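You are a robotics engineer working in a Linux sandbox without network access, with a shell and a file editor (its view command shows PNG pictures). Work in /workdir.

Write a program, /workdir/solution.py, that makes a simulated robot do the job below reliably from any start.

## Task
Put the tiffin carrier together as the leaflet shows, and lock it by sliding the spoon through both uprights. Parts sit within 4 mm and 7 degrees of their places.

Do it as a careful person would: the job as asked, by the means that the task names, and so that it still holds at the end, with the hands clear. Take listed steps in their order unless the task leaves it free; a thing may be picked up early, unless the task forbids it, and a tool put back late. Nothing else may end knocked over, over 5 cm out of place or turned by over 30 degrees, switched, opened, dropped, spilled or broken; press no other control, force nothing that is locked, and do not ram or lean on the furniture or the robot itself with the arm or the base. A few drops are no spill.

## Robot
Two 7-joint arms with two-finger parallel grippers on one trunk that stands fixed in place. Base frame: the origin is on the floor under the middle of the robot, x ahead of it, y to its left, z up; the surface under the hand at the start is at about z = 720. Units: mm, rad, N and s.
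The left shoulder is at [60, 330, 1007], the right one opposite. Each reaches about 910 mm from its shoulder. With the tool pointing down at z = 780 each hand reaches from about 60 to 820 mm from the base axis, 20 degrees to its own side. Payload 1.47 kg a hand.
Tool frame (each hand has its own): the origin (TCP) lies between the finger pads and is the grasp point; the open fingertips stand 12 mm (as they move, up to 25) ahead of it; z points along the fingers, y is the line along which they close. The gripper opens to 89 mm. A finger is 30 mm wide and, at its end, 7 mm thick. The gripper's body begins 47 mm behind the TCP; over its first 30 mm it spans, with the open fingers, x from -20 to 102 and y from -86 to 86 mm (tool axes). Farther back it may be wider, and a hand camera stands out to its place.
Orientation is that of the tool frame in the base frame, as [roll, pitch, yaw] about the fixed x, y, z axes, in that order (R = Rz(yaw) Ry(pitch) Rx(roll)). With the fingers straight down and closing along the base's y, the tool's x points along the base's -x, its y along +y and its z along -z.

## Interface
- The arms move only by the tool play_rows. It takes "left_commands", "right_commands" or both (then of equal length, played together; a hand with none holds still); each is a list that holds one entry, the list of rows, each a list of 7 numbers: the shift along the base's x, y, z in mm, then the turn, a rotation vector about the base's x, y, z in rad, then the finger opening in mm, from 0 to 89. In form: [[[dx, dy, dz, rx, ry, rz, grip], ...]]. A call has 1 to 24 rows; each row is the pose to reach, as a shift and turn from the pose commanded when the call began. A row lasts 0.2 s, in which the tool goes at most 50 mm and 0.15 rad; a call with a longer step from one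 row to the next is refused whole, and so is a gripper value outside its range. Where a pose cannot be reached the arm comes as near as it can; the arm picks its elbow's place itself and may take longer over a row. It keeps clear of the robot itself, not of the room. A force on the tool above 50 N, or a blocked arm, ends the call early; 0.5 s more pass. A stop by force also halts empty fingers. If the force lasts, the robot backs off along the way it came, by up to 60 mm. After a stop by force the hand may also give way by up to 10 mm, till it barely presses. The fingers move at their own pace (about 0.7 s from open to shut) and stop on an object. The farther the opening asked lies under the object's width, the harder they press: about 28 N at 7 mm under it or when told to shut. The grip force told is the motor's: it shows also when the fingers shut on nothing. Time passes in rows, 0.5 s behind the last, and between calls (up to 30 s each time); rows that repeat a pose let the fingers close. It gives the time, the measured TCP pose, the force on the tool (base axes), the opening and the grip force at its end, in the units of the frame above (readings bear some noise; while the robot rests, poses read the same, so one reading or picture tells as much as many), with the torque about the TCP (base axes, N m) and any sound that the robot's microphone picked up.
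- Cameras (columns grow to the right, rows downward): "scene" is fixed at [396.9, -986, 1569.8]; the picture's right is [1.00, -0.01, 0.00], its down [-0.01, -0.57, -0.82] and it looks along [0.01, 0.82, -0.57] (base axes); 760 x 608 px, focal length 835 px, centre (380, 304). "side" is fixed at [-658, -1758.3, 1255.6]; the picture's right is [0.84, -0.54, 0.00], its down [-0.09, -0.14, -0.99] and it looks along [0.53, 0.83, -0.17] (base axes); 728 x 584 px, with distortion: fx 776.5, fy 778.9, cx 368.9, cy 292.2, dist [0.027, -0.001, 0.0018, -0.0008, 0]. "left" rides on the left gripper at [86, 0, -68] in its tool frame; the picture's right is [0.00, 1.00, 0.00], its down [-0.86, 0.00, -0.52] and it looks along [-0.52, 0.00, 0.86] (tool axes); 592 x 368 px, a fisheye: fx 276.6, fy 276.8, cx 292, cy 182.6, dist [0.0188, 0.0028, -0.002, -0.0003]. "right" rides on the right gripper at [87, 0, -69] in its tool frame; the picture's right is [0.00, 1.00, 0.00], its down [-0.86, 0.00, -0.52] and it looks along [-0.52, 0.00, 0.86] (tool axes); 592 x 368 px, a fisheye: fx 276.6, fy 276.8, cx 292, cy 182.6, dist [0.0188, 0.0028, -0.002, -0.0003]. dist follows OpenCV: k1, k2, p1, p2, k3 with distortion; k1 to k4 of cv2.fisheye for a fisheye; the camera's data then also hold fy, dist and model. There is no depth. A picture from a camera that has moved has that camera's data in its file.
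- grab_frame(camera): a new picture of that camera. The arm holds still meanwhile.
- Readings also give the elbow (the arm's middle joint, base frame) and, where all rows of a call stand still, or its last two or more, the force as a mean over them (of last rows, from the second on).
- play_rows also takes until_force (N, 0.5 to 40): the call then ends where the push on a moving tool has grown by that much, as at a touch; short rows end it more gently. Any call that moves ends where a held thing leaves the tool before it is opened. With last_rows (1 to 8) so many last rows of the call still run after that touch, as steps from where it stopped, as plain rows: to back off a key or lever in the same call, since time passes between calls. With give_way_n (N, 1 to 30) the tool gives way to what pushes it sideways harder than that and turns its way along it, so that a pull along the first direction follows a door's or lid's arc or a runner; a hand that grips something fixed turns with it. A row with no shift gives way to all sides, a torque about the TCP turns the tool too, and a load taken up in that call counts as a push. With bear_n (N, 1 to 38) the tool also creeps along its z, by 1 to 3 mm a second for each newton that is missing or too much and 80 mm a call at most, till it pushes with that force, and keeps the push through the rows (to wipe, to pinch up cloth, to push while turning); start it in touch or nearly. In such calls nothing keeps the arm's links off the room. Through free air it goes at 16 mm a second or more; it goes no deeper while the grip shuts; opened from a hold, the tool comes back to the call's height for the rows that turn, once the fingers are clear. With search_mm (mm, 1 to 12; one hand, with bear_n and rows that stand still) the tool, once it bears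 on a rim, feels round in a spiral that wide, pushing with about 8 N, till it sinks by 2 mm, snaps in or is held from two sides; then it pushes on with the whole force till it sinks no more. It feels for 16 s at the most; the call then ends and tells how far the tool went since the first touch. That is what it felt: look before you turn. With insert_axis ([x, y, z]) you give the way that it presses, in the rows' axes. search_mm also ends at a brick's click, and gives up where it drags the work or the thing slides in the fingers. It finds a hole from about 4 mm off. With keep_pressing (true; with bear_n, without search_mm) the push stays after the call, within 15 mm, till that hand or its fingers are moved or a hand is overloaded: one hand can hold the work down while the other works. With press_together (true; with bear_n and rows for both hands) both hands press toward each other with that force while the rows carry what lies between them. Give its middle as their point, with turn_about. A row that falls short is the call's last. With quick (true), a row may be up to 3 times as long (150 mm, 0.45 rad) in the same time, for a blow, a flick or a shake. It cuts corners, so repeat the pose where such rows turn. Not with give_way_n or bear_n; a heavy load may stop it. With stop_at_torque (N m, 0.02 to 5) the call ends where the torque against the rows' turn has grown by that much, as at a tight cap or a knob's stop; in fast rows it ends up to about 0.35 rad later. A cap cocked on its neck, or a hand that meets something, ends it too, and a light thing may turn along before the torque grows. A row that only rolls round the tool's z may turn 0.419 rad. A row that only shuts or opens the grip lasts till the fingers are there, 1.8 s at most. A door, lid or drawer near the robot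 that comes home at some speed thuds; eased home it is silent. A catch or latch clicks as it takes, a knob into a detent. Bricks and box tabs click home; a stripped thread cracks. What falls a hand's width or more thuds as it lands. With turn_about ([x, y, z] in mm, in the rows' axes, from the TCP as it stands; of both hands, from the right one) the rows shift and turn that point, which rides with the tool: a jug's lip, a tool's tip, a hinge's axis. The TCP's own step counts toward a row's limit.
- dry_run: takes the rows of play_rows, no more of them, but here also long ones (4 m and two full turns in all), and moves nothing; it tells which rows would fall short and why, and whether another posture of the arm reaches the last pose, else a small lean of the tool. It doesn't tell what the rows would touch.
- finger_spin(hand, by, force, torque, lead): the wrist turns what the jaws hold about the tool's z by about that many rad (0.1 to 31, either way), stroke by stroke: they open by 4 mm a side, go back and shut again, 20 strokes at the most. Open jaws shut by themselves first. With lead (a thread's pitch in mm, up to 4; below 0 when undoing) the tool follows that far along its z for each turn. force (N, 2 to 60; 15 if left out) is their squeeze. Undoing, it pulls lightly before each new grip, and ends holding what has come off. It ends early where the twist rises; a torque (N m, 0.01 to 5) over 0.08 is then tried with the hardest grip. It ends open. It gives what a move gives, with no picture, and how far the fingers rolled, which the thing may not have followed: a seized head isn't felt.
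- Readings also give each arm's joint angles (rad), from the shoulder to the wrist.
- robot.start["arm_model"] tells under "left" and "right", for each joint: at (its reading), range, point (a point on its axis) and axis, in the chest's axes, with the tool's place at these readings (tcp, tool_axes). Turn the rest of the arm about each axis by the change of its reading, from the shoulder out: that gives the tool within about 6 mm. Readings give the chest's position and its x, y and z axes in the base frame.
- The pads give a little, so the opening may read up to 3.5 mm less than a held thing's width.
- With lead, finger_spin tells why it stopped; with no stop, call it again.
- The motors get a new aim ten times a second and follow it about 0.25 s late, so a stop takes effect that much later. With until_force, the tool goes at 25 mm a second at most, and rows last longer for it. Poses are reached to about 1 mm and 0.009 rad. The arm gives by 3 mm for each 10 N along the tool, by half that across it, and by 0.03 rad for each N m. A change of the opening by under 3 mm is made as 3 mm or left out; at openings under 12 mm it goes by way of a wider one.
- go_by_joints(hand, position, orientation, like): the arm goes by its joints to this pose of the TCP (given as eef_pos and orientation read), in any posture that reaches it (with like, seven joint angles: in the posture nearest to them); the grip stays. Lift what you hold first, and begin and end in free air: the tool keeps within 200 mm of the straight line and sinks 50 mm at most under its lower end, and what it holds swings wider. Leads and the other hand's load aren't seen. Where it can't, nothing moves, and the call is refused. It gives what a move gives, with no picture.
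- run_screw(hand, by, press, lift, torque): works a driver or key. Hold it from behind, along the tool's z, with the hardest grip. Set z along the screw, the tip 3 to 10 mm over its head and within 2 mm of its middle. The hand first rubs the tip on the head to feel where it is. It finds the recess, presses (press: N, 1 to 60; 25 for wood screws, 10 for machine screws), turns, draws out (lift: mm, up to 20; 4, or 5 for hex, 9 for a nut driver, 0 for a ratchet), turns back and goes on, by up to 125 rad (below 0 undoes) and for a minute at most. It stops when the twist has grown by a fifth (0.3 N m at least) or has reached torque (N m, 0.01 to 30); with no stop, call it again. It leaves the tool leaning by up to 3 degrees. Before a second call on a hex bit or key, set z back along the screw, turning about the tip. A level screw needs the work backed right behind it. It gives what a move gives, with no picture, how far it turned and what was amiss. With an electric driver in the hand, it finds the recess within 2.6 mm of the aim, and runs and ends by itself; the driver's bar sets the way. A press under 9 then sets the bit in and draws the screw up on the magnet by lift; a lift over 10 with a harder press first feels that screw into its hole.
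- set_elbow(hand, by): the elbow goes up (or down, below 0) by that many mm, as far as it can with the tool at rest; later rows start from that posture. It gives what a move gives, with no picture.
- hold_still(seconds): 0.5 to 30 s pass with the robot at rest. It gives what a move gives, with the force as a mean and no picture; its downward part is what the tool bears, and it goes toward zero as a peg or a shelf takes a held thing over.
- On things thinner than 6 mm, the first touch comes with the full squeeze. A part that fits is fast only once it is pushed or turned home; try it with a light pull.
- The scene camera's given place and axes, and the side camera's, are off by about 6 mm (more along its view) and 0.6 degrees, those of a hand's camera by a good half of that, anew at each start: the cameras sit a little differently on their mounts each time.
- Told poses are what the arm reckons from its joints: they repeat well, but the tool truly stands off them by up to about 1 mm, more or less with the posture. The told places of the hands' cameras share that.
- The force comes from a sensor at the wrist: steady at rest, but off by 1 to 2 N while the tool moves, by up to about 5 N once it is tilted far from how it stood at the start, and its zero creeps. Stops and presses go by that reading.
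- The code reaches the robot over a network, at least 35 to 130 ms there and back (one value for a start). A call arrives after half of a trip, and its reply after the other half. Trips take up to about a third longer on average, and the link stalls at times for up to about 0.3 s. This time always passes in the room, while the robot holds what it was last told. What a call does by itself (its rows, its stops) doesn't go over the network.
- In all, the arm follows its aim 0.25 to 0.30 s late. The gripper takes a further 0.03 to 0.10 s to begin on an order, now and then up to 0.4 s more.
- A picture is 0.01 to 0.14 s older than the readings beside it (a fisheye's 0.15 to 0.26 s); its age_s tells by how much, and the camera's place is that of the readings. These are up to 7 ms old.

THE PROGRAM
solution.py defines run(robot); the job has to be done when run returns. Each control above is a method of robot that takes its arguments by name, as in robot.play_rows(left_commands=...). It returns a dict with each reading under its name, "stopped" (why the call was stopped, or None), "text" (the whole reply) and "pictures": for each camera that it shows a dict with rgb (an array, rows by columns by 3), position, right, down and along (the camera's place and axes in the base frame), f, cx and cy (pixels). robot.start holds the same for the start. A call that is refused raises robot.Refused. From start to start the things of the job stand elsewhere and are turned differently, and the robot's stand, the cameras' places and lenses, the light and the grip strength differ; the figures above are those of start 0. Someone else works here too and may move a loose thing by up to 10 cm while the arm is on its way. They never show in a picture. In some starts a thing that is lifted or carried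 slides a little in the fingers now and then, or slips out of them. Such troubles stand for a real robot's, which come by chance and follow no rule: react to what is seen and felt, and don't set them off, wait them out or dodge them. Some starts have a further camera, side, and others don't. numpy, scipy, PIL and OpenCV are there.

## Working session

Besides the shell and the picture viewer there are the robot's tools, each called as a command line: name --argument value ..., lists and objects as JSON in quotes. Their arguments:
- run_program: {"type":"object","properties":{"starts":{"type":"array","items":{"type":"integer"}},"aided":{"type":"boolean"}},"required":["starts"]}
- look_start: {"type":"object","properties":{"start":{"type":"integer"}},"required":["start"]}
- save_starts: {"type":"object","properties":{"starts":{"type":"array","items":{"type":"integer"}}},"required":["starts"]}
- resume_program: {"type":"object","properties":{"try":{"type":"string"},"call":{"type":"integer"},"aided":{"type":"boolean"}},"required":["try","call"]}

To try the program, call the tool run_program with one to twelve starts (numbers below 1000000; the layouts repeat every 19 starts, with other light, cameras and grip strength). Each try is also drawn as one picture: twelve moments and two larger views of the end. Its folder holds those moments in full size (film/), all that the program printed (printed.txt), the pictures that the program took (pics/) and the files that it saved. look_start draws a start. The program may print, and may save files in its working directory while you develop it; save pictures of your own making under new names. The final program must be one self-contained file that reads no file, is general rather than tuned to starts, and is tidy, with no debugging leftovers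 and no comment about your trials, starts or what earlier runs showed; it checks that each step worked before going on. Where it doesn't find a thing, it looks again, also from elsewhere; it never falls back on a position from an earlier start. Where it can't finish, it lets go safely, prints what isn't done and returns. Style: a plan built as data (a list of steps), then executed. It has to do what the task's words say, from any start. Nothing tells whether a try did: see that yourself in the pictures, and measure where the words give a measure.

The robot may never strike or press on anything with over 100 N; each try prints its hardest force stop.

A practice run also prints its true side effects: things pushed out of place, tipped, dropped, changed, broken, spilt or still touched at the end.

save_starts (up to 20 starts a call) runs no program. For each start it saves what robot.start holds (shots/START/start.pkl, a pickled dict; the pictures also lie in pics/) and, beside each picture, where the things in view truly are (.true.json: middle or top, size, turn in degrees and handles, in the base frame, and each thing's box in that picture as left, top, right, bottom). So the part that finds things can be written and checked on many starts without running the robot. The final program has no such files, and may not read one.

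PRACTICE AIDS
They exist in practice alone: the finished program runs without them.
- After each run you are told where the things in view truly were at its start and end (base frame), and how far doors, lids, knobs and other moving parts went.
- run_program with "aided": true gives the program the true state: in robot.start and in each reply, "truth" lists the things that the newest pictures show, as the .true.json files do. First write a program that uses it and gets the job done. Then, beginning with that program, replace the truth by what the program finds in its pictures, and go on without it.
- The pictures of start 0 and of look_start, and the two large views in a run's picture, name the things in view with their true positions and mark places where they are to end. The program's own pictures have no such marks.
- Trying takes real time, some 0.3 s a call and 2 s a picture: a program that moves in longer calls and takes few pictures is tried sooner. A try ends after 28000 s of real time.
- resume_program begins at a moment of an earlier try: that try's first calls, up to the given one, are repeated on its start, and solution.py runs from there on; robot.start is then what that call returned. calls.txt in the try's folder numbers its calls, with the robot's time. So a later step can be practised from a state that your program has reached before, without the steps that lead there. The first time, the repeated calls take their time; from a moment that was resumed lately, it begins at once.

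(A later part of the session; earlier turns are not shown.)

run_program --starts '[101,116,120,122,123,124,125,126,127,128,129,130]' --aided true

```text
start 101: the program ran to its end; ended at 625 s after 276 calls; force stops 0; side effects: none; picture: runs/020_start101/film.png
truly, at the start (base frame, mm): tiffin frame middle [540.0, 225.0, 819.0], turned -43.0 degrees; deep tiffin tin middle [570.0, 419.0, 751.0], turned 15.0 degrees; medium tiffin tin middle [646.0, -301.0, 746.0], turned -47.0 degrees; shallow tiffin tin middle [878.0, 177.0, 741.0], turned -108.0 degrees; tiffin lid middle [506.0, -26.0, 733.0], turned 84.0 degrees; tiffin handle middle [664.0, 61.0, 756.0], turned -19.0 degrees; tiffin spoon middle [730.0, 251.0, 744.0], turned -90.0 degrees
truly, at the end (base frame, mm): tiffin frame middle [540.0, 225.0, 819.0], turned -43.0 degrees; deep tiffin tin middle [540.0, 223.0, 755.0], turned -42.0 degrees; medium tiffin tin middle [540.0, 223.0, 806.0], turned 137.0 degrees; shallow tiffin tin middle [540.0, 223.0, 847.0], turned -43.0 degrees; tiffin lid middle [539.0, 222.0, 875.0], turned -17.0 degrees; tiffin handle middle [541.0, 225.0, 907.0], turned -43.0 degrees; tiffin spoon middle [526.0, 236.0, 894.0], turned 137.0 degrees
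The deep tin is in place.
The medium tin is in place.
The shallow tin is in place.
The lid is in place.
The handle is in place.
The spoon is in place.

start 116: the program ran to its end; ended at 659 s after 285 calls; force stops 0; side effects: none; picture: runs/020_start116/film.png
truly, at the start (base frame, mm): tiffin frame middle [332.0, 53.0, 819.0], turned -74.0 degrees; deep tiffin tin middle [352.0, 224.0, 751.0], turned 155.0 degrees; medium tiffin tin middle [533.0, -339.0, 746.0], turned -29.0 degrees; shallow tiffin tin middle [354.0, 486.0, 741.0], turned -124.0 degrees; tiffin lid middle [317.0, -100.0, 733.0], turned -82.0 degrees; tiffin handle middle [470.0, 17.0, 756.0], turned 76.0 degrees; tiffin spoon middle [530.0, 201.0, 744.0], turned -90.0 degrees; leaflet middle [760.0, -140.0, 853.0], turned -93.0 degrees
truly, at the end (base frame, mm): tiffin frame middle [332.0, 53.0, 819.0], turned -74.0 degrees; deep tiffin tin middle [332.0, 53.0, 755.0], turned 107.0 degrees; medium tiffin tin middle [332.0, 53.0, 806.0], turned -74.0 degrees; shallow tiffin tin middle [333.0, 52.0, 847.0], turned 107.0 degrees; tiffin lid middle [332.0, 52.0, 875.0], turned -98.0 degrees; tiffin handle middle [332.0, 53.0, 907.0], turned -73.0 degrees; tiffin spoon middle [337.0, 36.0, 894.0], turned -74.0 degrees
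The deep tin is in place.
The medium tin is in place.
The shallow tin is in place.
Setback: the lid has moved.
The lid is in place.
The handle is in place.
The spoon is in place.

start 120: the program ran to its end; ended at 690 s after 308 calls; force stops 0; side effects: none; picture: runs/020_start120/film.png
truly, at the start (base frame, mm): tiffin frame middle [540.0, 225.0, 819.0], turned -43.0 degrees; deep tiffin tin middle [570.0, 419.0, 751.0], turned 15.0 degrees; medium tiffin tin middle [646.0, -301.0, 746.0], turned -47.0 degrees; shallow tiffin tin middle [878.0, 177.0, 741.0], turned -108.0 degrees; tiffin lid middle [506.0, -26.0, 733.0], turned 84.0 degrees; tiffin handle middle [664.0, 61.0, 756.0], turned -19.0 degrees; tiffin spoon middle [730.0, 251.0, 744.0], turned -90.0 degrees
truly, at the end (base frame, mm): tiffin frame middle [540.0, 225.0, 819.0], turned -43.0 degrees; deep tiffin tin middle [540.0, 224.0, 755.0], turned -43.0 degrees; medium tiffin tin middle [540.0, 225.0, 806.0], turned 136.0 degrees; shallow tiffin tin middle [541.0, 225.0, 847.0], turned 136.0 degrees; tiffin lid middle [541.0, 226.0, 875.0], turned -7.0 degrees; tiffin handle middle [541.0, 225.0, 907.0], turned -43.0 degrees; tiffin spoon middle [528.0, 237.0, 894.0], turned 137.0 degrees
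The deep tin is in place.
The medium tin is in place.
The shallow tin is in place.
Setback: the lid has left the fingers.
The lid is in place.
The handle is in place.
The spoon is in place.

start 122: the program ran to its end; ended at 870 s after 378 calls; force stops 0; side effects: none; picture: runs/020_start122/film.png
truly, at the start (base frame, mm): tiffin frame middle [282.0, 151.0, 819.0], turned -178.0 degrees; deep tiffin tin middle [274.0, 359.0, 751.0], turned 74.0 degrees; medium tiffin tin middle [333.0, -172.0, 746.0], turned 148.0 degrees; shallow tiffin tin middle [319.0, 579.0, 741.0], turned 124.0 degrees; tiffin lid middle [385.0, -5.0, 733.0], turned -95.0 degrees; tiffin handle middle [540.0, 104.0, 756.0], turned 97.0 degrees; tiffin spoon middle [530.0, 351.0, 744.0], turned -90.0 degrees; leaflet middle [756.0, 18.0, 853.0], turned -84.0 degrees
truly, at the end (base frame, mm): tiffin frame middle [282.0, 150.0, 819.0], turned -178.0 degrees; deep tiffin tin middle [283.0, 149.0, 755.0], turned 2.0 degrees; medium tiffin tin middle [281.0, 149.0, 806.0], turned -178.0 degrees; shallow tiffin tin middle [281.0, 149.0, 847.0], turned 2.0 degrees; tiffin lid middle [282.0, 149.0, 875.0], turned 146.0 degrees; tiffin handle middle [282.0, 150.0, 907.0], turned 1.0 degrees; tiffin spoon middle [299.0, 151.0, 894.0], turned 1.0 degrees
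The deep tin is in place.
Setback: the medium tin has left the fingers.
The medium tin is in place.
The shallow tin is in place.
The lid is in place.
The handle is in place.
Setback: the spoon has left the fingers.
The spoon is in place.

start 123: the program ran to its end; ended at 609 s after 273 calls; force stops 0; side effects: none; picture: runs/020_start123/film.png
truly, at the start (base frame, mm): tiffin frame middle [557.0, -148.0, 819.0], turned -90.0 degrees; deep tiffin tin middle [426.0, 137.0, 751.0], turned -147.0 degrees; medium tiffin tin middle [617.0, -327.0, 746.0], turned 62.0 degrees; shallow tiffin tin middle [616.0, 391.0, 741.0], turned -154.0 degrees; tiffin lid middle [413.0, -38.0, 733.0], turned -172.0 degrees; tiffin handle middle [586.0, -4.0, 756.0], turned 57.0 degrees; tiffin spoon middle [630.0, 201.0, 744.0], turned -90.0 degrees
truly, at the end (base frame, mm): tiffin frame middle [557.0, -148.0, 819.0], turned -89.0 degrees; deep tiffin tin middle [558.0, -148.0, 755.0], turned -89.0 degrees; medium tiffin tin middle [558.0, -148.0, 806.0], turned -89.0 degrees; shallow tiffin tin middle [558.0, -149.0, 847.0], turned 91.0 degrees; tiffin lid middle [557.0, -149.0, 875.0], turned 129.0 degrees; tiffin handle middle [557.0, -148.0, 907.0], turned 91.0 degrees; tiffin spoon middle [557.0, -128.0, 894.0], turned 91.0 degrees
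The deep tin is in place.
The medium tin is in place.
The shallow tin is in place.
The lid is in place.
The handle is in place.
The spoon is in place.

start 124: the program ran to its end; ended at 965 s after 385 calls; force stops 0; side effects: none; picture: runs/020_start124/film.png
truly, at the start (base frame, mm): tiffin frame middle [427.0, 144.0, 819.0], turned -13.0 degrees; deep tiffin tin middle [397.0, 338.0, 751.0], turned -89.0 degrees; medium tiffin tin middle [423.0, -200.0, 746.0], turned -176.0 degrees; shallow tiffin tin middle [533.0, 366.0, 741.0], turned 101.0 degrees; tiffin lid middle [474.0, -49.0, 733.0], turned 178.0 degrees; tiffin handle middle [608.0, -56.0, 756.0], turned 66.0 degrees; tiffin spoon middle [630.0, 251.0, 744.0], turned -90.0 degrees; leaflet middle [811.0, -75.0, 853.0], turned -81.0 degrees
truly, at the end (base frame, mm): tiffin frame middle [427.0, 144.0, 819.0], turned -13.0 degrees; deep tiffin tin middle [427.0, 144.0, 755.0], turned -13.0 degrees; medium tiffin tin middle [428.0, 144.0, 806.0], turned 166.0 degrees; shallow tiffin tin middle [428.0, 143.0, 847.0], turned -13.0 degrees; tiffin lid middle [429.0, 142.0, 875.0], turned -77.0 degrees; tiffin handle middle [426.0, 145.0, 908.0], turned -13.0 degrees; tiffin spoon middle [379.0, 158.0, 898.0], turned 169.0 degrees
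The deep tin is in place.
Setback: the medium tin has moved.
The medium tin is in place.
The shallow tin is in place.
The lid is in place.
The handle is in place.
Setback: the left arm did not get there (out of reach).
Setback: the left arm did not get there (out of reach).
Setback: the left arm did not get there (out of reach).
Setback: the left arm did not get there (out of reach).
Setback: the left arm did not get there (out of reach).
Setback: the left arm did not get there (out of reach).
Setback: the left arm did not get there (out of reach).
Setback: the left arm did not get there (out of reach).
Setback: the left arm did not get there (out of reach).
Setback: the left arm did not get there (out of reach).
Setback: the left arm did not get there (out of reach).
Setback: the left arm did not get there (out of reach).
Setback: the left arm did not get there (out of reach).
Setback: the left arm did not get there (out of reach).
Setback: the left arm did not get there (out of reach).
Setback: the left arm did not get there (out of reach).
Setback: the left arm did not get there (out of reach).
Setback: the left arm did not get there (out of reach).
Setback: the left arm did not get there (out of reach).
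Setback: the left arm did not get there (out of reach).
Setback: the left arm did not get there (out of reach).
Setback: the left arm did not get there (out of reach).
Setback: the left arm did not get there (out of reach).
Setback: the left arm did not get there (out of reach).
Setback: the left arm did not get there (out of reach).
Setback: the left arm did not get there (out of reach).
Setback: the left arm did not get there (out of reach).
Setback: the spoon has left the fingers.
Stopping: the spoon cannot be found. Not done: spoon.

start 125: the program ran to its end; ended at 1103 s after 485 calls; force stops 0; side effects: none; picture: runs/020_start125/film.png
truly, at the start (base frame, mm): tiffin frame middle [457.0, 68.0, 819.0], turned 52.0 degrees; deep tiffin tin middle [473.0, 238.0, 751.0], turned -16.0 degrees; medium tiffin tin middle [485.0, -312.0, 746.0], turned -69.0 degrees; shallow tiffin tin middle [462.0, 530.0, 741.0], turned 69.0 degrees; tiffin lid middle [447.0, -118.0, 733.0], turned -134.0 degrees; tiffin handle middle [626.0, 26.0, 756.0], turned 95.0 degrees; tiffin spoon middle [630.0, 251.0, 744.0], turned -90.0 degrees
truly, at the end (base frame, mm): tiffin frame middle [455.0, 68.0, 819.0], turned 55.0 degrees; deep tiffin tin middle [455.0, 68.0, 755.0], turned 55.0 degrees; medium tiffin tin middle [455.0, 68.0, 806.0], turned -124.0 degrees; shallow tiffin tin middle [454.0, 67.0, 847.0], turned -125.0 degrees; tiffin lid middle [456.0, 68.0, 875.0], turned 56.0 degrees; tiffin handle middle [455.0, 69.0, 907.0], turned 55.0 degrees; tiffin spoon middle [465.0, 83.0, 894.0], turned 55.0 degrees
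Setback: something is in the right hand's way.
The deep tin is in place.
The medium tin is in place.
Setback: the shallow tin has left the fingers.
The shallow tin is in place.
Setback: the lid has left the fingers.
Setback: the right arm did not get there (out of reach).
Setback: the lid has left the fingers.
Setback: the right arm did not get there (out of reach).
The lid is in place.
The handle is in place.
Setback: the spoon has met an upright.
Setback: the spoon has met an upright.
Setback: the spoon has met an upright.
The spoon is in place.

start 126: the program ran to its end; ended at 620 s after 276 calls; force stops 0; side effects: none; picture: runs/020_start126/film.png
truly, at the start (base frame, mm): tiffin frame middle [404.0, 98.0, 819.0], turned 109.0 degrees; deep tiffin tin middle [393.0, 277.0, 751.0], turned 165.0 degrees; medium tiffin tin middle [435.0, -281.0, 746.0], turned -42.0 degrees; shallow tiffin tin middle [440.0, 533.0, 741.0], turned 52.0 degrees; tiffin lid middle [369.0, -66.0, 733.0], turned 123.0 degrees; tiffin handle middle [630.0, 57.0, 756.0], turned 139.0 degrees; tiffin spoon middle [580.0, 251.0, 744.0], turned -90.0 degrees
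truly, at the end (base frame, mm): tiffin frame middle [404.0, 98.0, 819.0], turned 108.0 degrees; deep tiffin tin middle [405.0, 98.0, 755.0], turned 108.0 degrees; medium tiffin tin middle [405.0, 98.0, 806.0], turned 109.0 degrees; shallow tiffin tin middle [404.0, 98.0, 847.0], turned -72.0 degrees; tiffin lid middle [403.0, 98.0, 875.0], turned 80.0 degrees; tiffin handle middle [404.0, 99.0, 907.0], turned 108.0 degrees; tiffin spoon middle [399.0, 116.0, 894.0], turned 109.0 degrees
The deep tin is in place.
The medium tin is in place.
The shallow tin is in place.
The lid is in place.
The handle is in place.
The spoon is in place.

start 127: the program ran to its end; ended at 648 s after 286 calls; force stops 0; side effects: none; picture: runs/020_start127/film.png
truly, at the start (base frame, mm): tiffin frame middle [492.0, 95.0, 819.0], turned 65.0 degrees; deep tiffin tin middle [393.0, 281.0, 751.0], turned -3.0 degrees; medium tiffin tin middle [330.0, -250.0, 746.0], turned -80.0 degrees; shallow tiffin tin middle [554.0, 496.0, 741.0], turned -67.0 degrees; tiffin lid middle [349.0, -88.0, 733.0], turned 112.0 degrees; tiffin handle middle [551.0, -69.0, 756.0], turned -116.0 degrees; tiffin spoon middle [580.0, 301.0, 744.0], turned -90.0 degrees; leaflet middle [806.0, -129.0, 853.0], turned -98.0 degrees
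truly, at the end (base frame, mm): tiffin frame middle [491.0, 95.0, 819.0], turned 66.0 degrees; deep tiffin tin middle [491.0, 95.0, 755.0], turned -114.0 degrees; medium tiffin tin middle [491.0, 96.0, 806.0], turned -113.0 degrees; shallow tiffin tin middle [492.0, 96.0, 847.0], turned 66.0 degrees; tiffin lid middle [492.0, 96.0, 875.0], turned 118.0 degrees; tiffin handle middle [491.0, 96.0, 907.0], turned -113.0 degrees; tiffin spoon middle [498.0, 111.0, 894.0], turned 67.0 degrees
The deep tin is in place.
The medium tin is in place.
Setback: the shallow tin has moved.
The shallow tin is in place.
The lid is in place.
The handle is in place.
The spoon is in place.

start 128: the program ran to its end; ended at 1330 s after 577 calls; force stops 0; side effects: tiffin spoon is still touched; picture: runs/020_start128/film.png
truly, at the start (base frame, mm): tiffin frame middle [372.0, 110.0, 819.0], turned 30.0 degrees; deep tiffin tin middle [324.0, 428.0, 751.0], turned -85.0 degrees; medium tiffin tin middle [481.0, -301.0, 746.0], turned 44.0 degrees; shallow tiffin tin middle [607.0, 425.0, 741.0], turned 179.0 degrees; tiffin lid middle [402.0, -74.0, 733.0], turned -61.0 degrees; tiffin handle middle [570.0, 75.0, 756.0], turned -11.0 degrees; tiffin spoon middle [580.0, 251.0, 744.0], turned -90.0 degrees; leaflet middle [805.0, -141.0, 853.0], turned -94.0 degrees
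truly, at the end (base frame, mm): tiffin frame middle [385.0, 103.0, 819.0], turned 20.0 degrees; deep tiffin tin middle [385.0, 103.0, 755.0], turned -161.0 degrees; medium tiffin tin middle [387.0, 103.0, 806.0], turned 19.0 degrees; shallow tiffin tin middle [386.0, 103.0, 847.0], turned -161.0 degrees; tiffin lid middle [387.0, 103.0, 875.0], turned -106.0 degrees; tiffin handle middle [387.0, 102.0, 907.0], turned 20.0 degrees; tiffin spoon middle [442.0, -1.0, 1051.0], turned -113.0 degrees
The deep tin is in place.
The medium tin is in place.
The shallow tin is in place.
The lid is in place.
The handle is in place.
Setback: the spoon has left the fingers.
Setback: the carrier has moved.
Setback: the carrier is not where it was.
Setback: the carrier has moved.
Setback: the spoon has left the fingers.
Setback: the left arm did not get there (out of reach).
Setback: the left arm did not get there (out of reach).
Setback: the left arm did not get there (out of reach).
Setback: the left arm did not get there (out of reach).
Setback: the left arm did not get there (out of reach).
Setback: the left arm did not get there (out of reach).
Setback: the left arm did not get there (out of reach).
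Setback: the left arm did not get there (out of reach).
Setback: the left arm did not get there (out of reach).
Setback: the left arm did not get there (out of reach).
Setback: the left arm did not get there (out of reach).
Setback: the left arm did not get there (out of reach).
Setback: the left arm did not get there (out of reach).
Setback: the left arm did not get there (out of reach).
Setback: the left arm did not get there (out of reach).
Setback: the left arm did not get there (out of reach).
Setback: the left arm did not get there (out of reach).
Setback: the left arm did not get there (out of reach).
Setback: the left arm did not get there (out of reach).
Setback: the left arm did not get there (out of reach).
Setback: the left arm did not get there (out of reach).
Setback: the left arm did not get there (out of reach).
Stopping: the spoon would not go home. Not done: spoon.
The hands are not clear: the left arm did not get there (out of reach).

start 129: the program ran to its end; ended at 605 s after 274 calls; force stops 0; side effects: none; picture: runs/020_start129/film.png
truly, at the start (base frame, mm): tiffin frame middle [304.0, 20.0, 819.0], turned 55.0 degrees; deep tiffin tin middle [310.0, 226.0, 751.0], turned -17.0 degrees; medium tiffin tin middle [536.0, -300.0, 746.0], turned 96.0 degrees; shallow tiffin tin middle [568.0, 404.0, 741.0], turned -49.0 degrees; tiffin lid middle [357.0, -195.0, 733.0], turned 8.0 degrees; tiffin handle middle [477.0, -42.0, 756.0], turned -99.0 degrees; tiffin spoon middle [530.0, 201.0, 744.0], turned -90.0 degrees; leaflet middle [741.0, -165.0, 853.0], turned -83.0 degrees
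truly, at the end (base frame, mm): tiffin frame middle [304.0, 20.0, 819.0], turned 55.0 degrees; deep tiffin tin middle [306.0, 19.0, 755.0], turned -125.0 degrees; medium tiffin tin middle [305.0, 20.0, 806.0], turned 56.0 degrees; shallow tiffin tin middle [306.0, 20.0, 847.0], turned -124.0 degrees; tiffin lid middle [306.0, 20.0, 875.0], turned -59.0 degrees; tiffin handle middle [304.0, 19.0, 907.0], turned -125.0 degrees; tiffin spoon middle [313.0, 33.0, 894.0], turned 55.0 degrees
The deep tin is in place.
The medium tin is in place.
The shallow tin is in place.
The lid is in place.
The handle is in place.
The spoon is in place.

start 130: the program ran to its end; ended at 652 s after 280 calls; force stops 0; side effects: none; picture: runs/020_start130/film.png
truly, at the start (base frame, mm): tiffin frame middle [415.0, 8.0, 819.0], turned -47.0 degrees; deep tiffin tin middle [404.0, 190.0, 751.0], turned -106.0 degrees; medium tiffin tin middle [358.0, -387.0, 746.0], turned 174.0 degrees; shallow tiffin tin middle [386.0, 443.0, 741.0], turned 73.0 degrees; tiffin lid middle [349.0, -157.0, 733.0], turned 29.0 degrees; tiffin handle middle [504.0, -159.0, 756.0], turned 0.0 degrees; tiffin spoon middle [530.0, 201.0, 744.0], turned -90.0 degrees; leaflet middle [708.0, -286.0, 853.0], turned -85.0 degrees
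truly, at the end (base frame, mm): tiffin frame middle [415.0, 8.0, 819.0], turned -43.0 degrees; deep tiffin tin middle [415.0, 9.0, 755.0], turned -43.0 degrees; medium tiffin tin middle [414.0, 9.0, 806.0], turned -43.0 degrees; shallow tiffin tin middle [416.0, 8.0, 847.0], turned -43.0 degrees; tiffin lid middle [417.0, 9.0, 875.0], turned -137.0 degrees; tiffin handle middle [415.0, 8.0, 907.0], turned -44.0 degrees; tiffin spoon middle [427.0, -4.0, 894.0], turned -43.0 degrees
The deep tin is in place.
The medium tin is in place.
The shallow tin is in place.
The lid is in place.
The handle is in place.
The spoon is in place.
```

```bash
cd /workdir; n=$(grep -n "STEP spoon" runs/020_start124/log.txt | cut -d: -f1); tail -n +$n runs/020_start124/log.txt | head -48 | cut -c1-230; echo ...; tail -22 runs/020_start124/log.txt | cut -c1-230
```

```text
218 493s ######## STEP spoon
219 493s === grasp spoon left [77.3 0.0 6.0] [-0.15 -0.00 -0.99] [0.99 -0.00 -0.15] twin 0
220 499s    TRUE spoon at [630.0 251.0 744.0 -90.0 0.0] [741.0, 747.0] tool [630 174 1014] w 47.2
223 508s spot spoon [64] True 1:0.82[0.83 0.79]124 1:0.37[0.50 0.27]125 0:0.82[0.83 0.79]124 last 0.82[0.83 0.79]124 [630.0 251.4 745.6] -89.9 err [0.0 0.4 0.0] yaw 0.1 tilt 0.0/0
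226 514s spot spoon [65] True  last 0.83[0.85 0.76]84 [630.0 251.9 745.6] -89.9 err [0.0 0.9 0.0] yaw 0.1 tilt 0.0/0
229 519s    TRUE spoon in tool [-75.4 0.9 19.3 -0.3 1.0] [765.0, 772.0] tool [630 175 777] w 27.5
230 519s hold [66] spoon kept 0.79[0.78 0.74]75 slid 0.79[0.78 0.75]75 NEW [-75.4 0.2 17.1] [0.0 -8.1 0.2] w 27.5 err [0.7 -0.3 0.6] yaw 0.5 tilt 0.5/1
232 528s    TRUE spoon in tool [-74.0 -0.0 21.4 -0.1 5.0] [995.0, 1012.0] tool [414 264 1014] w 27.5
233 528s hold [67] spoon kept 0.60[0.66 0.50]75 slid 0.63[0.64 0.57]83  [-75.4 0.2 17.1] [0.0 -8.1 0.2] w 27.5 err [-0.8 -0.1 2.8] yaw 0.3 tilt 0.3/5
234 531s    TRUE spoon in tool [-73.9 0.2 21.5 -0.1 8.0] [993.0, 1014.0] tool [344 0 1014] w 27.2
235 531s hold [68] spoon kept 0.44[0.85 0.26]74 slid 0.88[0.87 0.84]81 NEW [-75.0 0.2 19.1] [0.0 -10.9 0.3] w 27.2 err [-0.6 0.2 0.8] yaw 0.3 tilt 2.9/8
235 531s spot carrier [68] True 1:0.61[0.68 0.55]632 0:0.61[0.69 0.55]638 last 0.61[0.69 0.55]638 [426.7 145.6 720.0] 167.2 err [-0.3 1.6 0.0] yaw 0.2 tilt 0.0/0
235 531s spot carrier [67, 68] True  last 0.59[0.64 0.54]1256 [426.9 145.0 720.1] 167.1 err [-0.1 1.0 0.1] yaw 0.1 tilt 0.0/0
235 531s align 0.46[0.00 0.54]125 [427.0 144.3] 166.8 err [-0.0 0.3 0.1] yaw -0.2 tilt 0.0/0
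237 551s play_rows  ['left hand out of reach, approached as far as the arm can: row 20 (row 20: the arm is stret'] [666.8 89.4 929.5] F [0.10 0.20 -0.20] w 27.2
237 551s PRINT Setback: the left arm did not get there (out of reach).
238 552s play_rows  ['left hand out of reach, approached as far as the arm can: row 1 (row 1: the arm is stretch'] [666.6 90.1 928.9] F [0.10 0.30 0.10] w 27.2
238 552s take_stock raised []
238 552s PRINT Setback: the left arm did not get there (out of reach).
239 553s play_rows  ['left hand out of reach, approached as far as the arm can: row 1 (row 1: the arm is stretch'] [667.6 89.8 928.8] F [0.10 -0.10 -0.10] w 27.2
239 553s take_stock raised []
239 553s PRINT Setback: the left arm did not get there (out of reach).
240 554s play_rows  ['left hand out of reach, approached as far as the arm can: row 1 (row 1: the arm is stretch'] [668.1 90.2 927.9] F [0.20 0.20 -0.40] w 27.2
240 554s take_stock raised []
240 554s PRINT Setback: the left arm did not get there (out of reach).
241 555s play_rows  ['left hand out of reach, approached as far as the arm can: row 1 (row 1: the arm is stretch'] [668.2 90.0 928.0] F [0.10 0.20 -0.10] w 27.2
241 555s take_stock raised []
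241 555s PRINT Setback: the left arm did not get there (out of reach).
242 556s play_rows  ['left hand out of reach, approached as far as the arm can: row 1 (row 1: the arm is stretch'] [668.3 89.9 927.8] F [0.00 0.10 0.10] w 27.2
242 556s take_stock raised []
242 556s PRINT Setback: the left arm did not get there (out of reach).
243 556s play_rows  ['left hand out of reach, approached as far as the arm can: row 1 (row 1: the arm is stretch'] [668.3 89.9 927.9] F [-0.10 0.10 0.00] w 27.2
243 556s take_stock raised []
243 556s PRINT Setback: the left arm did not get there (out of reach).
244 557s play_rows  ['left hand out of reach, approached as far as the arm can: row 1 (row 1: the arm is stretch'] [669.8 90.3 926.8] F [-0.20 0.30 -0.10] w 27.2
244 557s take_stock raised []
244 557s PRINT Setback: the left arm did not get there (out of reach).
245 558s play_rows  ['left hand out of reach, approached as far as the arm can: row 1 (row 1: the arm is stretch'] [669.8 90.3 926.7] F [0.00 0.20 -0.10] w 27.2
245 558s take_stock raised []
245 558s PRINT Setback: the left arm did not get there (out of reach).
246 559s play_rows  ['left hand out of reach, approached as far as the arm can: row 1 (row 1: the arm is stretch'] [669.8 90.2 926.7] F [-0.10 0.20 -0.20] w 27.2
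246 559s take_stock raised []
246 559s PRINT Setback: the left arm did not get there (out of reach).
247 560s play_rows  ['left hand out of reach, approached as far as the arm can: row 1 (row 1: the arm is stretch'] [671.1 89.3 926.8] F [-0.10 0.30 -0.10] w 27.2
247 560s take_stock raised []
247 560s PRINT Setback: the left arm did not get there (out of reach).
248 560s play_rows  ['left hand out of reach, approached as far as the arm can: row 1 (row 1: the arm is stretch'] [670.8 89.6 926.1] F [-0.10 0.40 -0.10] w 27.2
248 560s take_stock raised []
...
322 739s hold [83, 84] spoon kept 0.38[0.46 0.29]170 slid 0.58[0.57 0.55]175 NEW [-80.8 -1.0 26.2] [-0.1 -13.1 -1.1] w 25.3 err [7.2 -0.4 -3.5] yaw -0.4 tilt 4.0/19
322 739s check [83, 84] 0.54[0.62 0.48]827 [-0.1 0.0]
322 739s align 0.53[0.47 0.54]333 [427.3 144.4] 167.4 err [0.2 0.4 0.1] yaw 0.4 tilt 0.0/0
324 745s hold_still  [] [184.3 198.5 905.7] F [-0.50 0.20 0.40] w 25.3
326 749s hold_still  [] [197.4 195.3 905.4] F [-0.40 0.30 0.30] w 25.3
328 749s hold [85, 86] spoon kept 0.32[0.55 0.19]162 slid 0.57[0.62 0.50]168 NEW [-79.2 -1.4 24.5] [-0.1 -13.2 -1.0] w 25.3 err [5.3 -0.4 -1.6] yaw -0.3 tilt 0.2/19
328 749s check [85, 86] 0.55[0.61 0.50]876 [-0.1 0.1]
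330 758s    TRUE spoon in tool [-73.9 -1.7 23.7 -0.8 21.0] [887.0, 908.0] tool [306 172 904] w 24.8
333 759s hold [87, 88] spoon kept 0.29[0.51 0.17]173 slid 0.39[0.53 0.28]172 NEW [-82.3 -2.1 25.0] [-0.1 -14.2 -1.1] w 24.8 err [8.0 -1.9 -0.9] yaw -0.3 tilt 0.8/21
333 759s check [87, 88] 0.55[0.60 0.50]1049 [0.8 0.0]
334 763s    TRUE spoon in tool [-74.0 -0.1 23.9 0.3 91.0] [877.0, 919.0] tool [302 173 903] w 5.6
334 763s PRINT Setback: the spoon has left the fingers.
335 764s    TRUE spoon at [379.0 158.0 898.0 169.0 90.0] [882.0, 914.0] tool [302 173 903] w 46.1
347 788s spot carrier [89, 90, 91, 92] True  last 0.53[0.56 0.51]1980 [427.0 145.7 720.1] 167.6 err [-0.1 1.7 0.1] yaw 0.6 tilt 0.0/0
347 788s align 0.40[0.15 0.45]186 [427.0 145.6] 168.0 err [-0.0 1.6 0.1] yaw 1.0 tilt 0.0/0
347 788s spot spoon [89, 90, 91, 92] False 1:0.28[0.25 0.25]87 1:0.21[0.49 0.12]375 3:0.19[0.35 0.13]465 0:0.11[0.07 0.14]135 last 0.11[0.07 0.14]135 [385.7 154.4 745.6] 167.6 err [6.7 -3.6 -154.0] yaw -1.4 tilt 0.0/90
365 854s spot carrier [93, 94, 95, 96, 97, 98] True 1:0.44[0.49 0.39]1577 0:0.53[0.56 0.51]1576 last 0.53[0.56 0.51]1576 [426.9 145.6 720.1] 167.6 err [-0.1 1.6 0.1] yaw 0.6 tilt 0.0/0
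365 854s spot spoon [93, 94, 95, 96, 97, 98] False 1:0.25[0.24 0.22]185 1:0.26[0.28 0.23]295 3:0.34[0.46 0.25]230 5:0.29[0.53 0.17]159 0:0.14[0.08 0.14]61 last 0.14[0.08 0.14]61 [385.7 154.4 745.6] 167.6 err [6.7 -3.6 -154.0] yaw 
383 929s spot carrier [99, 100, 101, 102, 103, 104] True 1:0.50[0.56 0.45]2247 0:0.51[0.58 0.46]2247 last 0.51[0.58 0.46]2247 [426.5 145.2 720.1] 167.6 err [-0.5 1.2 0.1] yaw 0.6 tilt 0.0/0
383 929s spot spoon [99, 100, 101, 102, 103, 104] False 1:0.28[0.33 0.20]115 1:0.26[0.21 0.30]262 3:0.28[0.43 0.19]422 0:0.17[0.13 0.13]66 last 0.17[0.13 0.13]66 [385.7 154.4 745.6] 167.6 err [6.7 -3.6 -154.0] yaw -1.4 tilt 0.0/90
383 929s PRINT Stopping: the spoon cannot be found. Not done: spoon.
385 965s cpu 378
```

```bash
cd /workdir && n=$(grep -n "STEP spoon" runs/020_start128/log.txt | cut -d: -f1); tail -n +$n runs/020_start128/log.txt | grep -v "spot\| align " | head -120 | cut -c1-200
```

```text
213 502s ######## STEP spoon
214 502s === grasp spoon left [77.3 0.0 6.0] [-0.15 -0.00 -0.99] [0.99 -0.00 -0.15] twin 0
215 509s    TRUE spoon at [580.0 251.0 744.0 -90.0 0.0] [741.0, 747.0] tool [579 174 1014] w 44.0
224 530s    TRUE spoon in tool [-75.1 -0.1 19.4 0.4 0.0] [766.0, 772.0] tool [579 174 777] w 26.4
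225 530s hold [63] spoon kept 0.82[0.80 0.79]72 slid 0.82[0.80 0.79]72 NEW [-75.1 0.7 17.4] [0.0 -8.5 0.6] w 26.4 err [-0.8 -0.3 0.4] yaw 0.3 tilt 0.4/0
229 542s hold [64] spoon kept 0.91[0.90 0.86]72 slid 0.92[0.90 0.87]72  [-75.1 0.7 17.4] [0.0 -8.5 0.6] w 26.4 err [-1.0 0.2 0.8] yaw -0.5 tilt 0.4/1
231 545s hold [65] spoon kept 0.89[0.86 0.85]72 slid 0.89[0.87 0.86]72  [-75.1 0.7 17.4] [0.0 -8.5 0.6] w 26.4 err [-1.0 0.1 1.2] yaw -0.5 tilt 0.4/1
232 561s play_rows stopped in row 6 (left hand): the held thing left the tool; the comman ['heard: thud'] [489.4 75.3 1014.0] F [-0.30 0.40 0.10] w 0.0
232 561s    TRUE spoon in tool [80.8 7.1 282.0 7.3 13.0] [715.0, 730.0] tool [489 75 1014] w 0.0
232 561s PRINT Setback: the spoon has left the fingers.
233 563s    TRUE spoon at [525.0 88.0 722.0 38.0 1.0] [717.0, 726.0] tool [489 75 1014] w 46.0
248 607s === face up True 0.75[0.72 0.76]579 rim 4.5 err [0.2 0.3 -0.4] yaw -0.2 tilt 0.1/1
248 607s home spoon False [101.42 199.33 0.11] TRULY [119.8 -97.7 3.6] yaw 7 tilt 1
250 618s === grasp spoon right [-30.0 0.0 25.0] [0.00 -0.00 -1.00] [1.00 0.00 0.00] twin 0
259 643s play_rows stopped in row 8 (right hand): the force on the tool changed by as muc [] [500.6 71.2 745.9] F [0.70 -0.10 1.00] w 24.0
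262 648s    TRUE spoon in tool [29.2 1.2 24.1 -0.4 1.0] [741.0, 751.0] tool [501 71 770] w 8.0
263 648s hold [74] spoon kept 0.73[0.62 0.80]125 slid 0.73[0.63 0.80]127 NEW [30.0 -0.1 21.1] [0.0 -0.6 0.1] w 8.0 err [-0.2 1.5 1.4] yaw 0.5 tilt 1.0/1
263 648s === put down False [524.7 89.6 724.1]
263 648s === meet False ('right', '[501 71 770]', 'z', '[0.01 -0.00 -1.00]', 'x', '[0.78 0.62 0.01]') ('left', '[300 560 1060]', 'z', '[0.00 0.00 -1.00]', 'x', '[0.17 -0.99 -0.00]')
263 648s === handed over False right err [-0.2 1.5 1.4] yaw 0.5 tilt 1.0/1
268 674s play_rows stopped in row 22 (right hand): the force on the tool changed by as mu [] [460.6 0.1 745.4] F [0.70 -0.60 1.20] w 8.0
268 674s let go [34.0 -115.5 4.4] TRULY [34.1 -116.1 3.6] yaw 59 tilt 1
269 676s    TRUE spoon at [461.0 28.0 722.0 90.0 1.0] [717.0, 726.0] tool [461 0 746] w 24.0
270 678s === put down True [459.9 30.0 748.9]
285 726s === face up True 0.66[0.68 0.64]694 rim 5.5 err [-0.5 0.9 1.0] yaw -0.3 tilt 0.5/1
285 726s home spoon False [15.51 206.76 1.02] TRULY [34.1 -116.1 3.6] yaw 59 tilt 1
287 736s === grasp spoon right [-30.0 -0.0 25.0] [0.00 0.00 -1.00] [-1.00 0.00 0.00] twin 0
297 764s play_rows stopped in row 11 (right hand): the force on the tool changed by as mu [] [460.5 -3.2 744.4] F [1.00 -0.50 0.70] w 24.0
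300 769s    TRUE spoon in tool [-30.5 -0.1 22.9 179.4 1.0] [741.0, 751.0] tool [461 -3 769] w 8.0
301 769s hold [83] spoon kept 0.49[0.63 0.00]102 slid 0.50[0.64 0.00]106 NEW [-30.9 0.0 19.8] [-2.8 -0.0 -180.0] w 8.0 err [-0.2 0.4 1.5] yaw 0.6 tilt 2.3/1
301 769s === put down False [460.7 27.2 724.6]
304 774s    TRUE spoon in tool [-30.0 0.1 23.1 -180.0 1.0] [1082.0, 1091.0] tool [480 -180 1111] w 8.0
305 779s    TRUE spoon in tool [-141.5 124.9 129.1 27.1 1.0] [1082.0, 1091.0] tool [451 64 1160] w 88.8
306 781s    TRUE spoon in tool [-71.9 -0.2 135.1 -0.2 1.0] [1082.0, 1091.0] tool [480 -30 1181] w 88.8
306 781s === meet True ('right', '[480 -180 1111]', 'z', '[-0.00 -0.03 -1.00]', 'x', '[-0.00 -1.00 0.03]') ('left', '[480 -30 1181]', 'z', '[-0.00 -0.41 -0.91]', 'x', '[-0.00 0.91 -0.41]')
308 781s hold [84, 85] spoon kept 0.73[0.66 0.77]180 slid 0.73[0.67 0.77]189 NEW [-30.1 0.4 20.5] [0.2 0.0 -179.7] w 8.0 err [-0.3 0.2 1.1] yaw 0.3 tilt 1.6/1
309 786s    TRUE spoon in tool [-71.7 1.1 88.9 -0.2 1.0] [1082.0, 1091.0] tool [479 -48 1136] w 45.6
311 786s hold [86, 87] spoon kept 0.70[0.63 0.74]174 slid 0.70[0.64 0.74]176 NEW [-30.9 0.5 21.6] [-1.1 -0.0 -179.6] w 8.0 err [-0.4 0.9 -0.0] yaw 0.4 tilt 0.8/1
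312 790s    TRUE spoon in tool [-72.6 1.4 43.3 -0.3 1.0] [1082.0, 1091.0] tool [478 -67 1095] w 45.6
314 792s    TRUE spoon in tool [-29.8 0.5 23.8 179.9 1.0] [1082.0, 1091.0] tool [480 -180 1111] w 24.0
315 795s    TRUE spoon in tool [-29.3 -0.3 93.9 179.9 1.0] [1082.0, 1091.0] tool [479 -178 1181] w 24.0
316 800s    TRUE spoon in tool [388.0 59.8 -20.5 17.2 1.0] [1082.0, 1090.0] tool [308 -504 1065] w 24.0
317 802s    TRUE spoon in tool [393.7 113.7 -28.7 9.8 1.0] [1082.0, 1090.0] tool [300 -520 1059] w 24.0
318 802s hold [88] spoon kept 0.53[0.43 0.58]63 slid 0.54[0.44 0.59]63 NEW [-72.6 -0.0 41.9] [-0.0 -24.5 -0.2] w 26.8 err [-0.1 0.6 0.9] yaw -0.1 tilt 0.8/1
318 802s === handed over True left err [-0.1 0.6 0.9] yaw -0.1 tilt 0.8/1
319 804s    TRUE spoon in tool [-72.2 0.1 44.3 -0.3 1.0] [1082.0, 1090.0] tool [479 -67 1095] w 26.8
320 804s hold [89] spoon kept 0.53[0.43 0.59]63 slid 0.54[0.44 0.59]63  [-72.6 -0.0 41.9] [-0.0 -24.5 -0.2] w 26.8 err [-0.1 0.6 0.8] yaw -0.1 tilt 0.8/1
323 810s hold [90] spoon kept 0.74[0.66 0.75]64 slid 0.75[0.68 0.77]63  [-72.6 -0.0 41.9] [-0.0 -24.5 -0.2] w 26.8 err [0.1 0.7 0.9] yaw 0.2 tilt 0.3/0
324 814s    TRUE spoon in tool [-70.5 0.6 45.6 -0.6 5.0] [994.0, 1010.0] tool [331 210 1014] w 26.4
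325 814s hold [91] spoon kept 0.37[0.37 0.30]62 slid 0.81[0.69 0.87]55 NEW [-74.7 -0.2 45.4] [-0.1 -26.4 -0.3] w 26.4 err [-3.6 -1.3 0.4] yaw 0.1 tilt 1.7/5
326 832s    TRUE spoon in tool [-70.2 1.0 46.6 -0.5 10.0] [995.0, 1011.0] tool [603 250 1014] w 26.4
330 844s    TRUE spoon in tool [-69.2 -260.0 203.0 80.7 10.0] [887.0, 903.0] tool [442 -88 1033] w 88.8
331 845s    TRUE spoon in tool [-80.3 -185.9 218.8 93.4 10.0] [887.0, 903.0] tool [456 -49 1030] w 88.8
332 845s watcher [455.8 -48.1 1030.1] -62 0.58[0.69 0.50]663 [0.4 0.2 0.3 -0.0 -0.0 0.0]
334 845s hold [93, 94] spoon kept 0.47[0.56 0.37]146 slid 0.75[0.71 0.75]139 NEW [-71.0 0.2 44.1] [-0.0 -28.2 -0.2] w 26.4 err [-0.1 0.3 0.9] yaw 0.2 tilt 1.8/10
334 845s check [93, 94] 0.59[0.63 0.55]1010 [-0.0 -0.1]
335 850s    TRUE spoon in tool [-69.8 1.4 47.0 0.2 10.0] [890.0, 901.0] tool [600 248 904] w 26.0
336 851s hold_still  [] [600.2 248.1 903.8] F [-0.50 0.30 -0.40] w 26.0
338 856s hold_still  [] [583.2 237.6 904.2] F [-0.50 0.20 -0.30] w 26.0
340 856s hold [95, 96] spoon kept 0.49[0.63 0.36]140 slid 0.68[0.66 0.66]141 NEW [-71.1 0.2 44.7] [-0.0 -28.4 -0.0] w 26.0 err [-0.6 0.4 0.5] yaw -0.3 tilt 0.4/10
340 856s check [95, 96] 0.58[0.62 0.54]1019 [-0.1 -0.0]
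341 860s hold_still  [] [583.2 237.6 904.2] F [-0.50 0.20 -0.30] w 26.0
343 864s hold_still  [] [572.9 231.5 903.9] F [-0.50 0.20 -0.30] w 26.0
345 864s hold [97, 98] spoon kept 0.39[0.60 0.26]141 slid 0.67[0.65 0.65]138 NEW [-70.8 0.2 44.4] [-0.0 -28.4 -0.0] w 26.0 err [0.4 0.5 0.9] yaw -0.1 tilt 0.1/10
345 864s check [97, 98] 0.59[0.64 0.55]1022 [0.0 -0.0]
349 872s hold [99, 100] spoon kept 0.45[0.57 0.34]148 slid 0.57[0.58 0.52]92 NEW [-66.0 -12.4 48.9] [-3.0 -32.2 -10.3] w 26.0 err [-4.3 12.7 -5.6] yaw -9.1 tilt 6.6/10
349 872s check [99, 100] 0.56[0.59 0.53]1223 [-0.1 -0.4]
350 880s    TRUE spoon in tool [-70.0 1.3 47.0 -2.8 7.0] [891.0, 909.0] tool [480 176 904] w 26.0
352 883s hold_still  [] [479.3 175.6 903.7] F [-1.30 0.80 -0.30] w 26.0
354 887s hold_still  [] [470.5 169.8 903.4] F [-0.80 1.40 -0.40] w 26.0
356 887s hold [101, 102] spoon kept 0.48[0.40 0.53]134 slid 0.62[0.57 0.61]78 NEW [-56.3 -14.7 60.9] [-3.9 -41.4 -10.2] w 26.0 err [-8.4 15.5 -19.3] yaw -9.1 tilt 9.1/6
356 887s check_carrier raised ['0.21[0.19 0.22]1180']
356 887s PRINT Setback: the carrier has moved.
357 894s    TRUE spoon in tool [-67.4 0.7 50.6 -3.4 6.0] [892.0, 902.0] tool [563 226 904] w 26.0
360 905s    TRUE spoon in tool [707.0 -50.1 11.5 -27.7 6.0] [1002.0, 1012.0] tool [313 -480 1057] w 88.8
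361 906s    TRUE spoon in tool [742.1 106.5 50.9 -40.0 6.0] [1002.0, 1012.0] tool [300 -520 1060] w 88.8
362 906s hold [103] spoon kept 0.00[0.02 0.23]24 slid 0.60[0.60 0.46]32 NEW [-58.0 -16.7 59.1] [-4.9 -39.6 -13.5] w 26.0 err [-9.5 16.6 -12.3] yaw -11.5 tilt 7.6/6
363 908s    TRUE spoon in tool [-67.4 1.1 50.2 -3.7 6.0] [1002.0, 1012.0] tool [598 246 1014] w 26.0
365 918s    TRUE spoon in tool [-67.3 0.8 50.6 -6.2 7.0] [1003.0, 1032.0] tool [410 64 1014] w 26.0
366 918s hold [104] spoon kept 0.37[0.46 0.23]32 slid 0.53[0.37 0.51]31 NEW [-57.7 -16.5 59.5] [-4.8 -40.8 -12.9] w 26.0 err [11.4 -15.5 -11.8] yaw -11.4 tilt 1.3/7
368 921s hold [105] spoon kept 0.00[0.06 0.36]25 slid 0.39[0.45 0.25]32 NEW [-55.7 -17.0 56.9] [-4.6 -38.3 -13.1] w 26.0 err [9.2 -17.5 -11.5] yaw -11.5 tilt 1.3/7
368 921s PRINT Setback: the carrier is not where it was.
370 938s hold [106] spoon kept 0.31[0.34 0.19]32 slid 0.52[0.48 0.39]31 NEW [-54.6 -26.3 55.5] [-7.2 -36.1 -21.8] w 26.0 err [14.1 -25.4 -9.5] yaw -18.7 tilt 6.1/7
372 944s    TRUE spoon in tool [-67.7 0.0 50.9 -8.0 3.0] [1004.0, 1018.0] tool [269 217 1014] w 26.0
373 944s hold [107] spoon kept 0.45[0.36 0.34]30 slid 0.46[0.38 0.35]30  [-54.6 -26.3 55.5] [-7.2 -36.1 -21.8] w 26.0 err [9.0 -27.9 -6.5] yaw -19.5 tilt 0.2/3
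375 948s hold [108] spoon kept 0.39[0.32 0.27]30 slid 0.43[0.49 0.32]43  [-54.6 -26.3 55.5] [-7.2 -36.1 -21.8] w 26.0 err [9.7 -28.1 -6.2] yaw -19.5 tilt 0.1/2
380 976s    TRUE spoon in tool [-188.9 57.4 262.9 -90.5 2.0] [897.0, 908.0] tool [419 -122 1034] w 88.8
381 978s    TRUE spoon in tool [-102.2 184.0 224.2 -71.1 2.0] [897.0, 908.0] tool [436 -66 1030] w 88.8
382 978s watcher [436.0 -65.7 1030.0] -74 0.57[0.67 0.50]662 [0.1 -0.9 -0.3 -0.0 -0.0 -0.0]
384 978s hold [110, 111] spoon kept 0.22[0.14 0.36]116 slid 0.44[0.52 0.34]127 NEW [-69.9 -23.9 48.8] [-5.1 -28.1 -20.0] w 26.0 err [14.1 -18.3 6.9] yaw -17.2 tilt 8.1/2
384 978s check [110, 111] 0.58[0.65 0.52]908 [0.1 -0.2]
385 986s    TRUE spoon in tool [-67.6 1.1 51.4 -5.3 6.0] [879.0, 904.0] tool [125 30 906] w 26.0
386 987s hold_still  [] [125.1 30.2 906.0] F [-0.30 0.20 0.00] w 26.0
388 992s hold_still  [] [143.3 35.8 905.9] F [-0.30 0.10 0.10] w 26.0
390 992s hold [112, 113] spoon kept 0.38[0.42 0.32]130 slid 0.50[0.57 0.40]125 NEW [-70.3 -25.6 45.1] [-4.4 -26.0 -18.8] w 26.0 err [14.0 -20.4 10.0] yaw -16.7 tilt 2.1/7
390 992s check [112, 113] 0.58[0.65 0.52]825 [0.1 -0.1]
391 996s    TRUE spoon in tool [-66.9 1.5 51.1 -4.4 9.0] [872.0, 904.0] tool [144 38 906] w 26.0
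392 997s hold_still  [] [143.8 38.4 905.7] F [-0.20 0.00 -0.10] w 26.0
394 1002s hold_still  [] [156.5 42.0 905.5] F [-0.20 0.10 0.00] w 26.0
396 1002s hold [114, 115] spoon kept 0.54[0.61 0.45]123 slid 0.55[0.61 0.47]124 NEW [-69.8 -25.8 43.8] [-4.5 -25.6 -19.4] w 26.0 err [13.6 -21.3 9.8] yaw -17.3 tilt 0.7/9
396 1002s check [114, 115] 0.58[0.65 0.51]826 [-0.1 -0.0]
401 1011s hold [116, 117] spoon kept 0.39[0.36 0.38]135 slid 0.44[0.38 0.47]123 NEW [-73.3 -20.6 46.6] [-3.4 -28.2 -13.5] w 26.0 err [14.2 -14.4 8.8] yaw -11.4 tilt 3.7/9
401 1011s check [116, 117] 0.56[0.62 0.52]996 [0.0 -0.1]
403 1018s hold_still  [] [257.7 72.9 903.2] F [-0.30 0.60 0.10] w 26.0
405 1022s hold_still  [] [267.8 76.6 903.2] F [-0.50 0.60 0.00] w 26.0
407 1022s hold [118, 119] spoon kept 0.43[0.41 0.41]130 slid 0.45[0.43 0.43]132 NEW [-71.6 -19.1 45.6] [-3.0 -28.6 -11.8] w 26.0 err [10.6 -16.4 8.3] yaw -10.1 tilt 1.0/9
407 1022s check [118, 119] 0.53[0.56 0.50]1040 [0.3 -0.8]
409 1028s hold_still  [] [270.2 77.8 902.9] F [-0.80 0.70 0.00] w 26.0
411 1031s hold_still  [] [278.6 79.9 902.7] F [-0.30 0.20 0.10] w 26.0
413 1031s hold [120, 121] spoon kept 0.43[0.36 0.47]132 slid 0.63[0.55 0.68]91 NEW [-69.3 -5.1 49.2] [-0.7 -32.1 -2.6] w 26.0 err [3.5 -4.6 2.0] yaw -2.7 tilt 5.7/9
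413 1031s check_carrier raised ['0.39[0.53 0.30]1096']
413 1031s PRINT Setback: the carrier has moved.
417 1050s    TRUE spoon in tool [448.3 -305.3 21.6 145.9 9.0] [986.0, 1013.0] tool [317 -463 1056] w 88.8
418 1052s    TRUE spoon in tool [579.5 -136.7 57.6 126.9 9.0] [986.0, 1013.0] tool [300 -520 1060] w 88.8
419 1052s look raised ['0.10[0.01 0.16]47', '0.28[0.24 0.18]34', '0.00[0.00 0.35]21', '0.00[0.08 0.42]20']
420 1058s    TRUE spoon in tool [-61.0 0.2 62.3 -1.8 88.0] [930.0, 1041.0] tool [364 137 1030] w 5.6
420 1058s put_down raised []
420 1058s take_stock raised []
420 1058s PRINT Setback: the spoon has left the fingers.
421 1059s play_rows  ['heard: thud'] [363.4 136.6 1030.1] F [-0.20 0.20 -0.10] w 46.0
```

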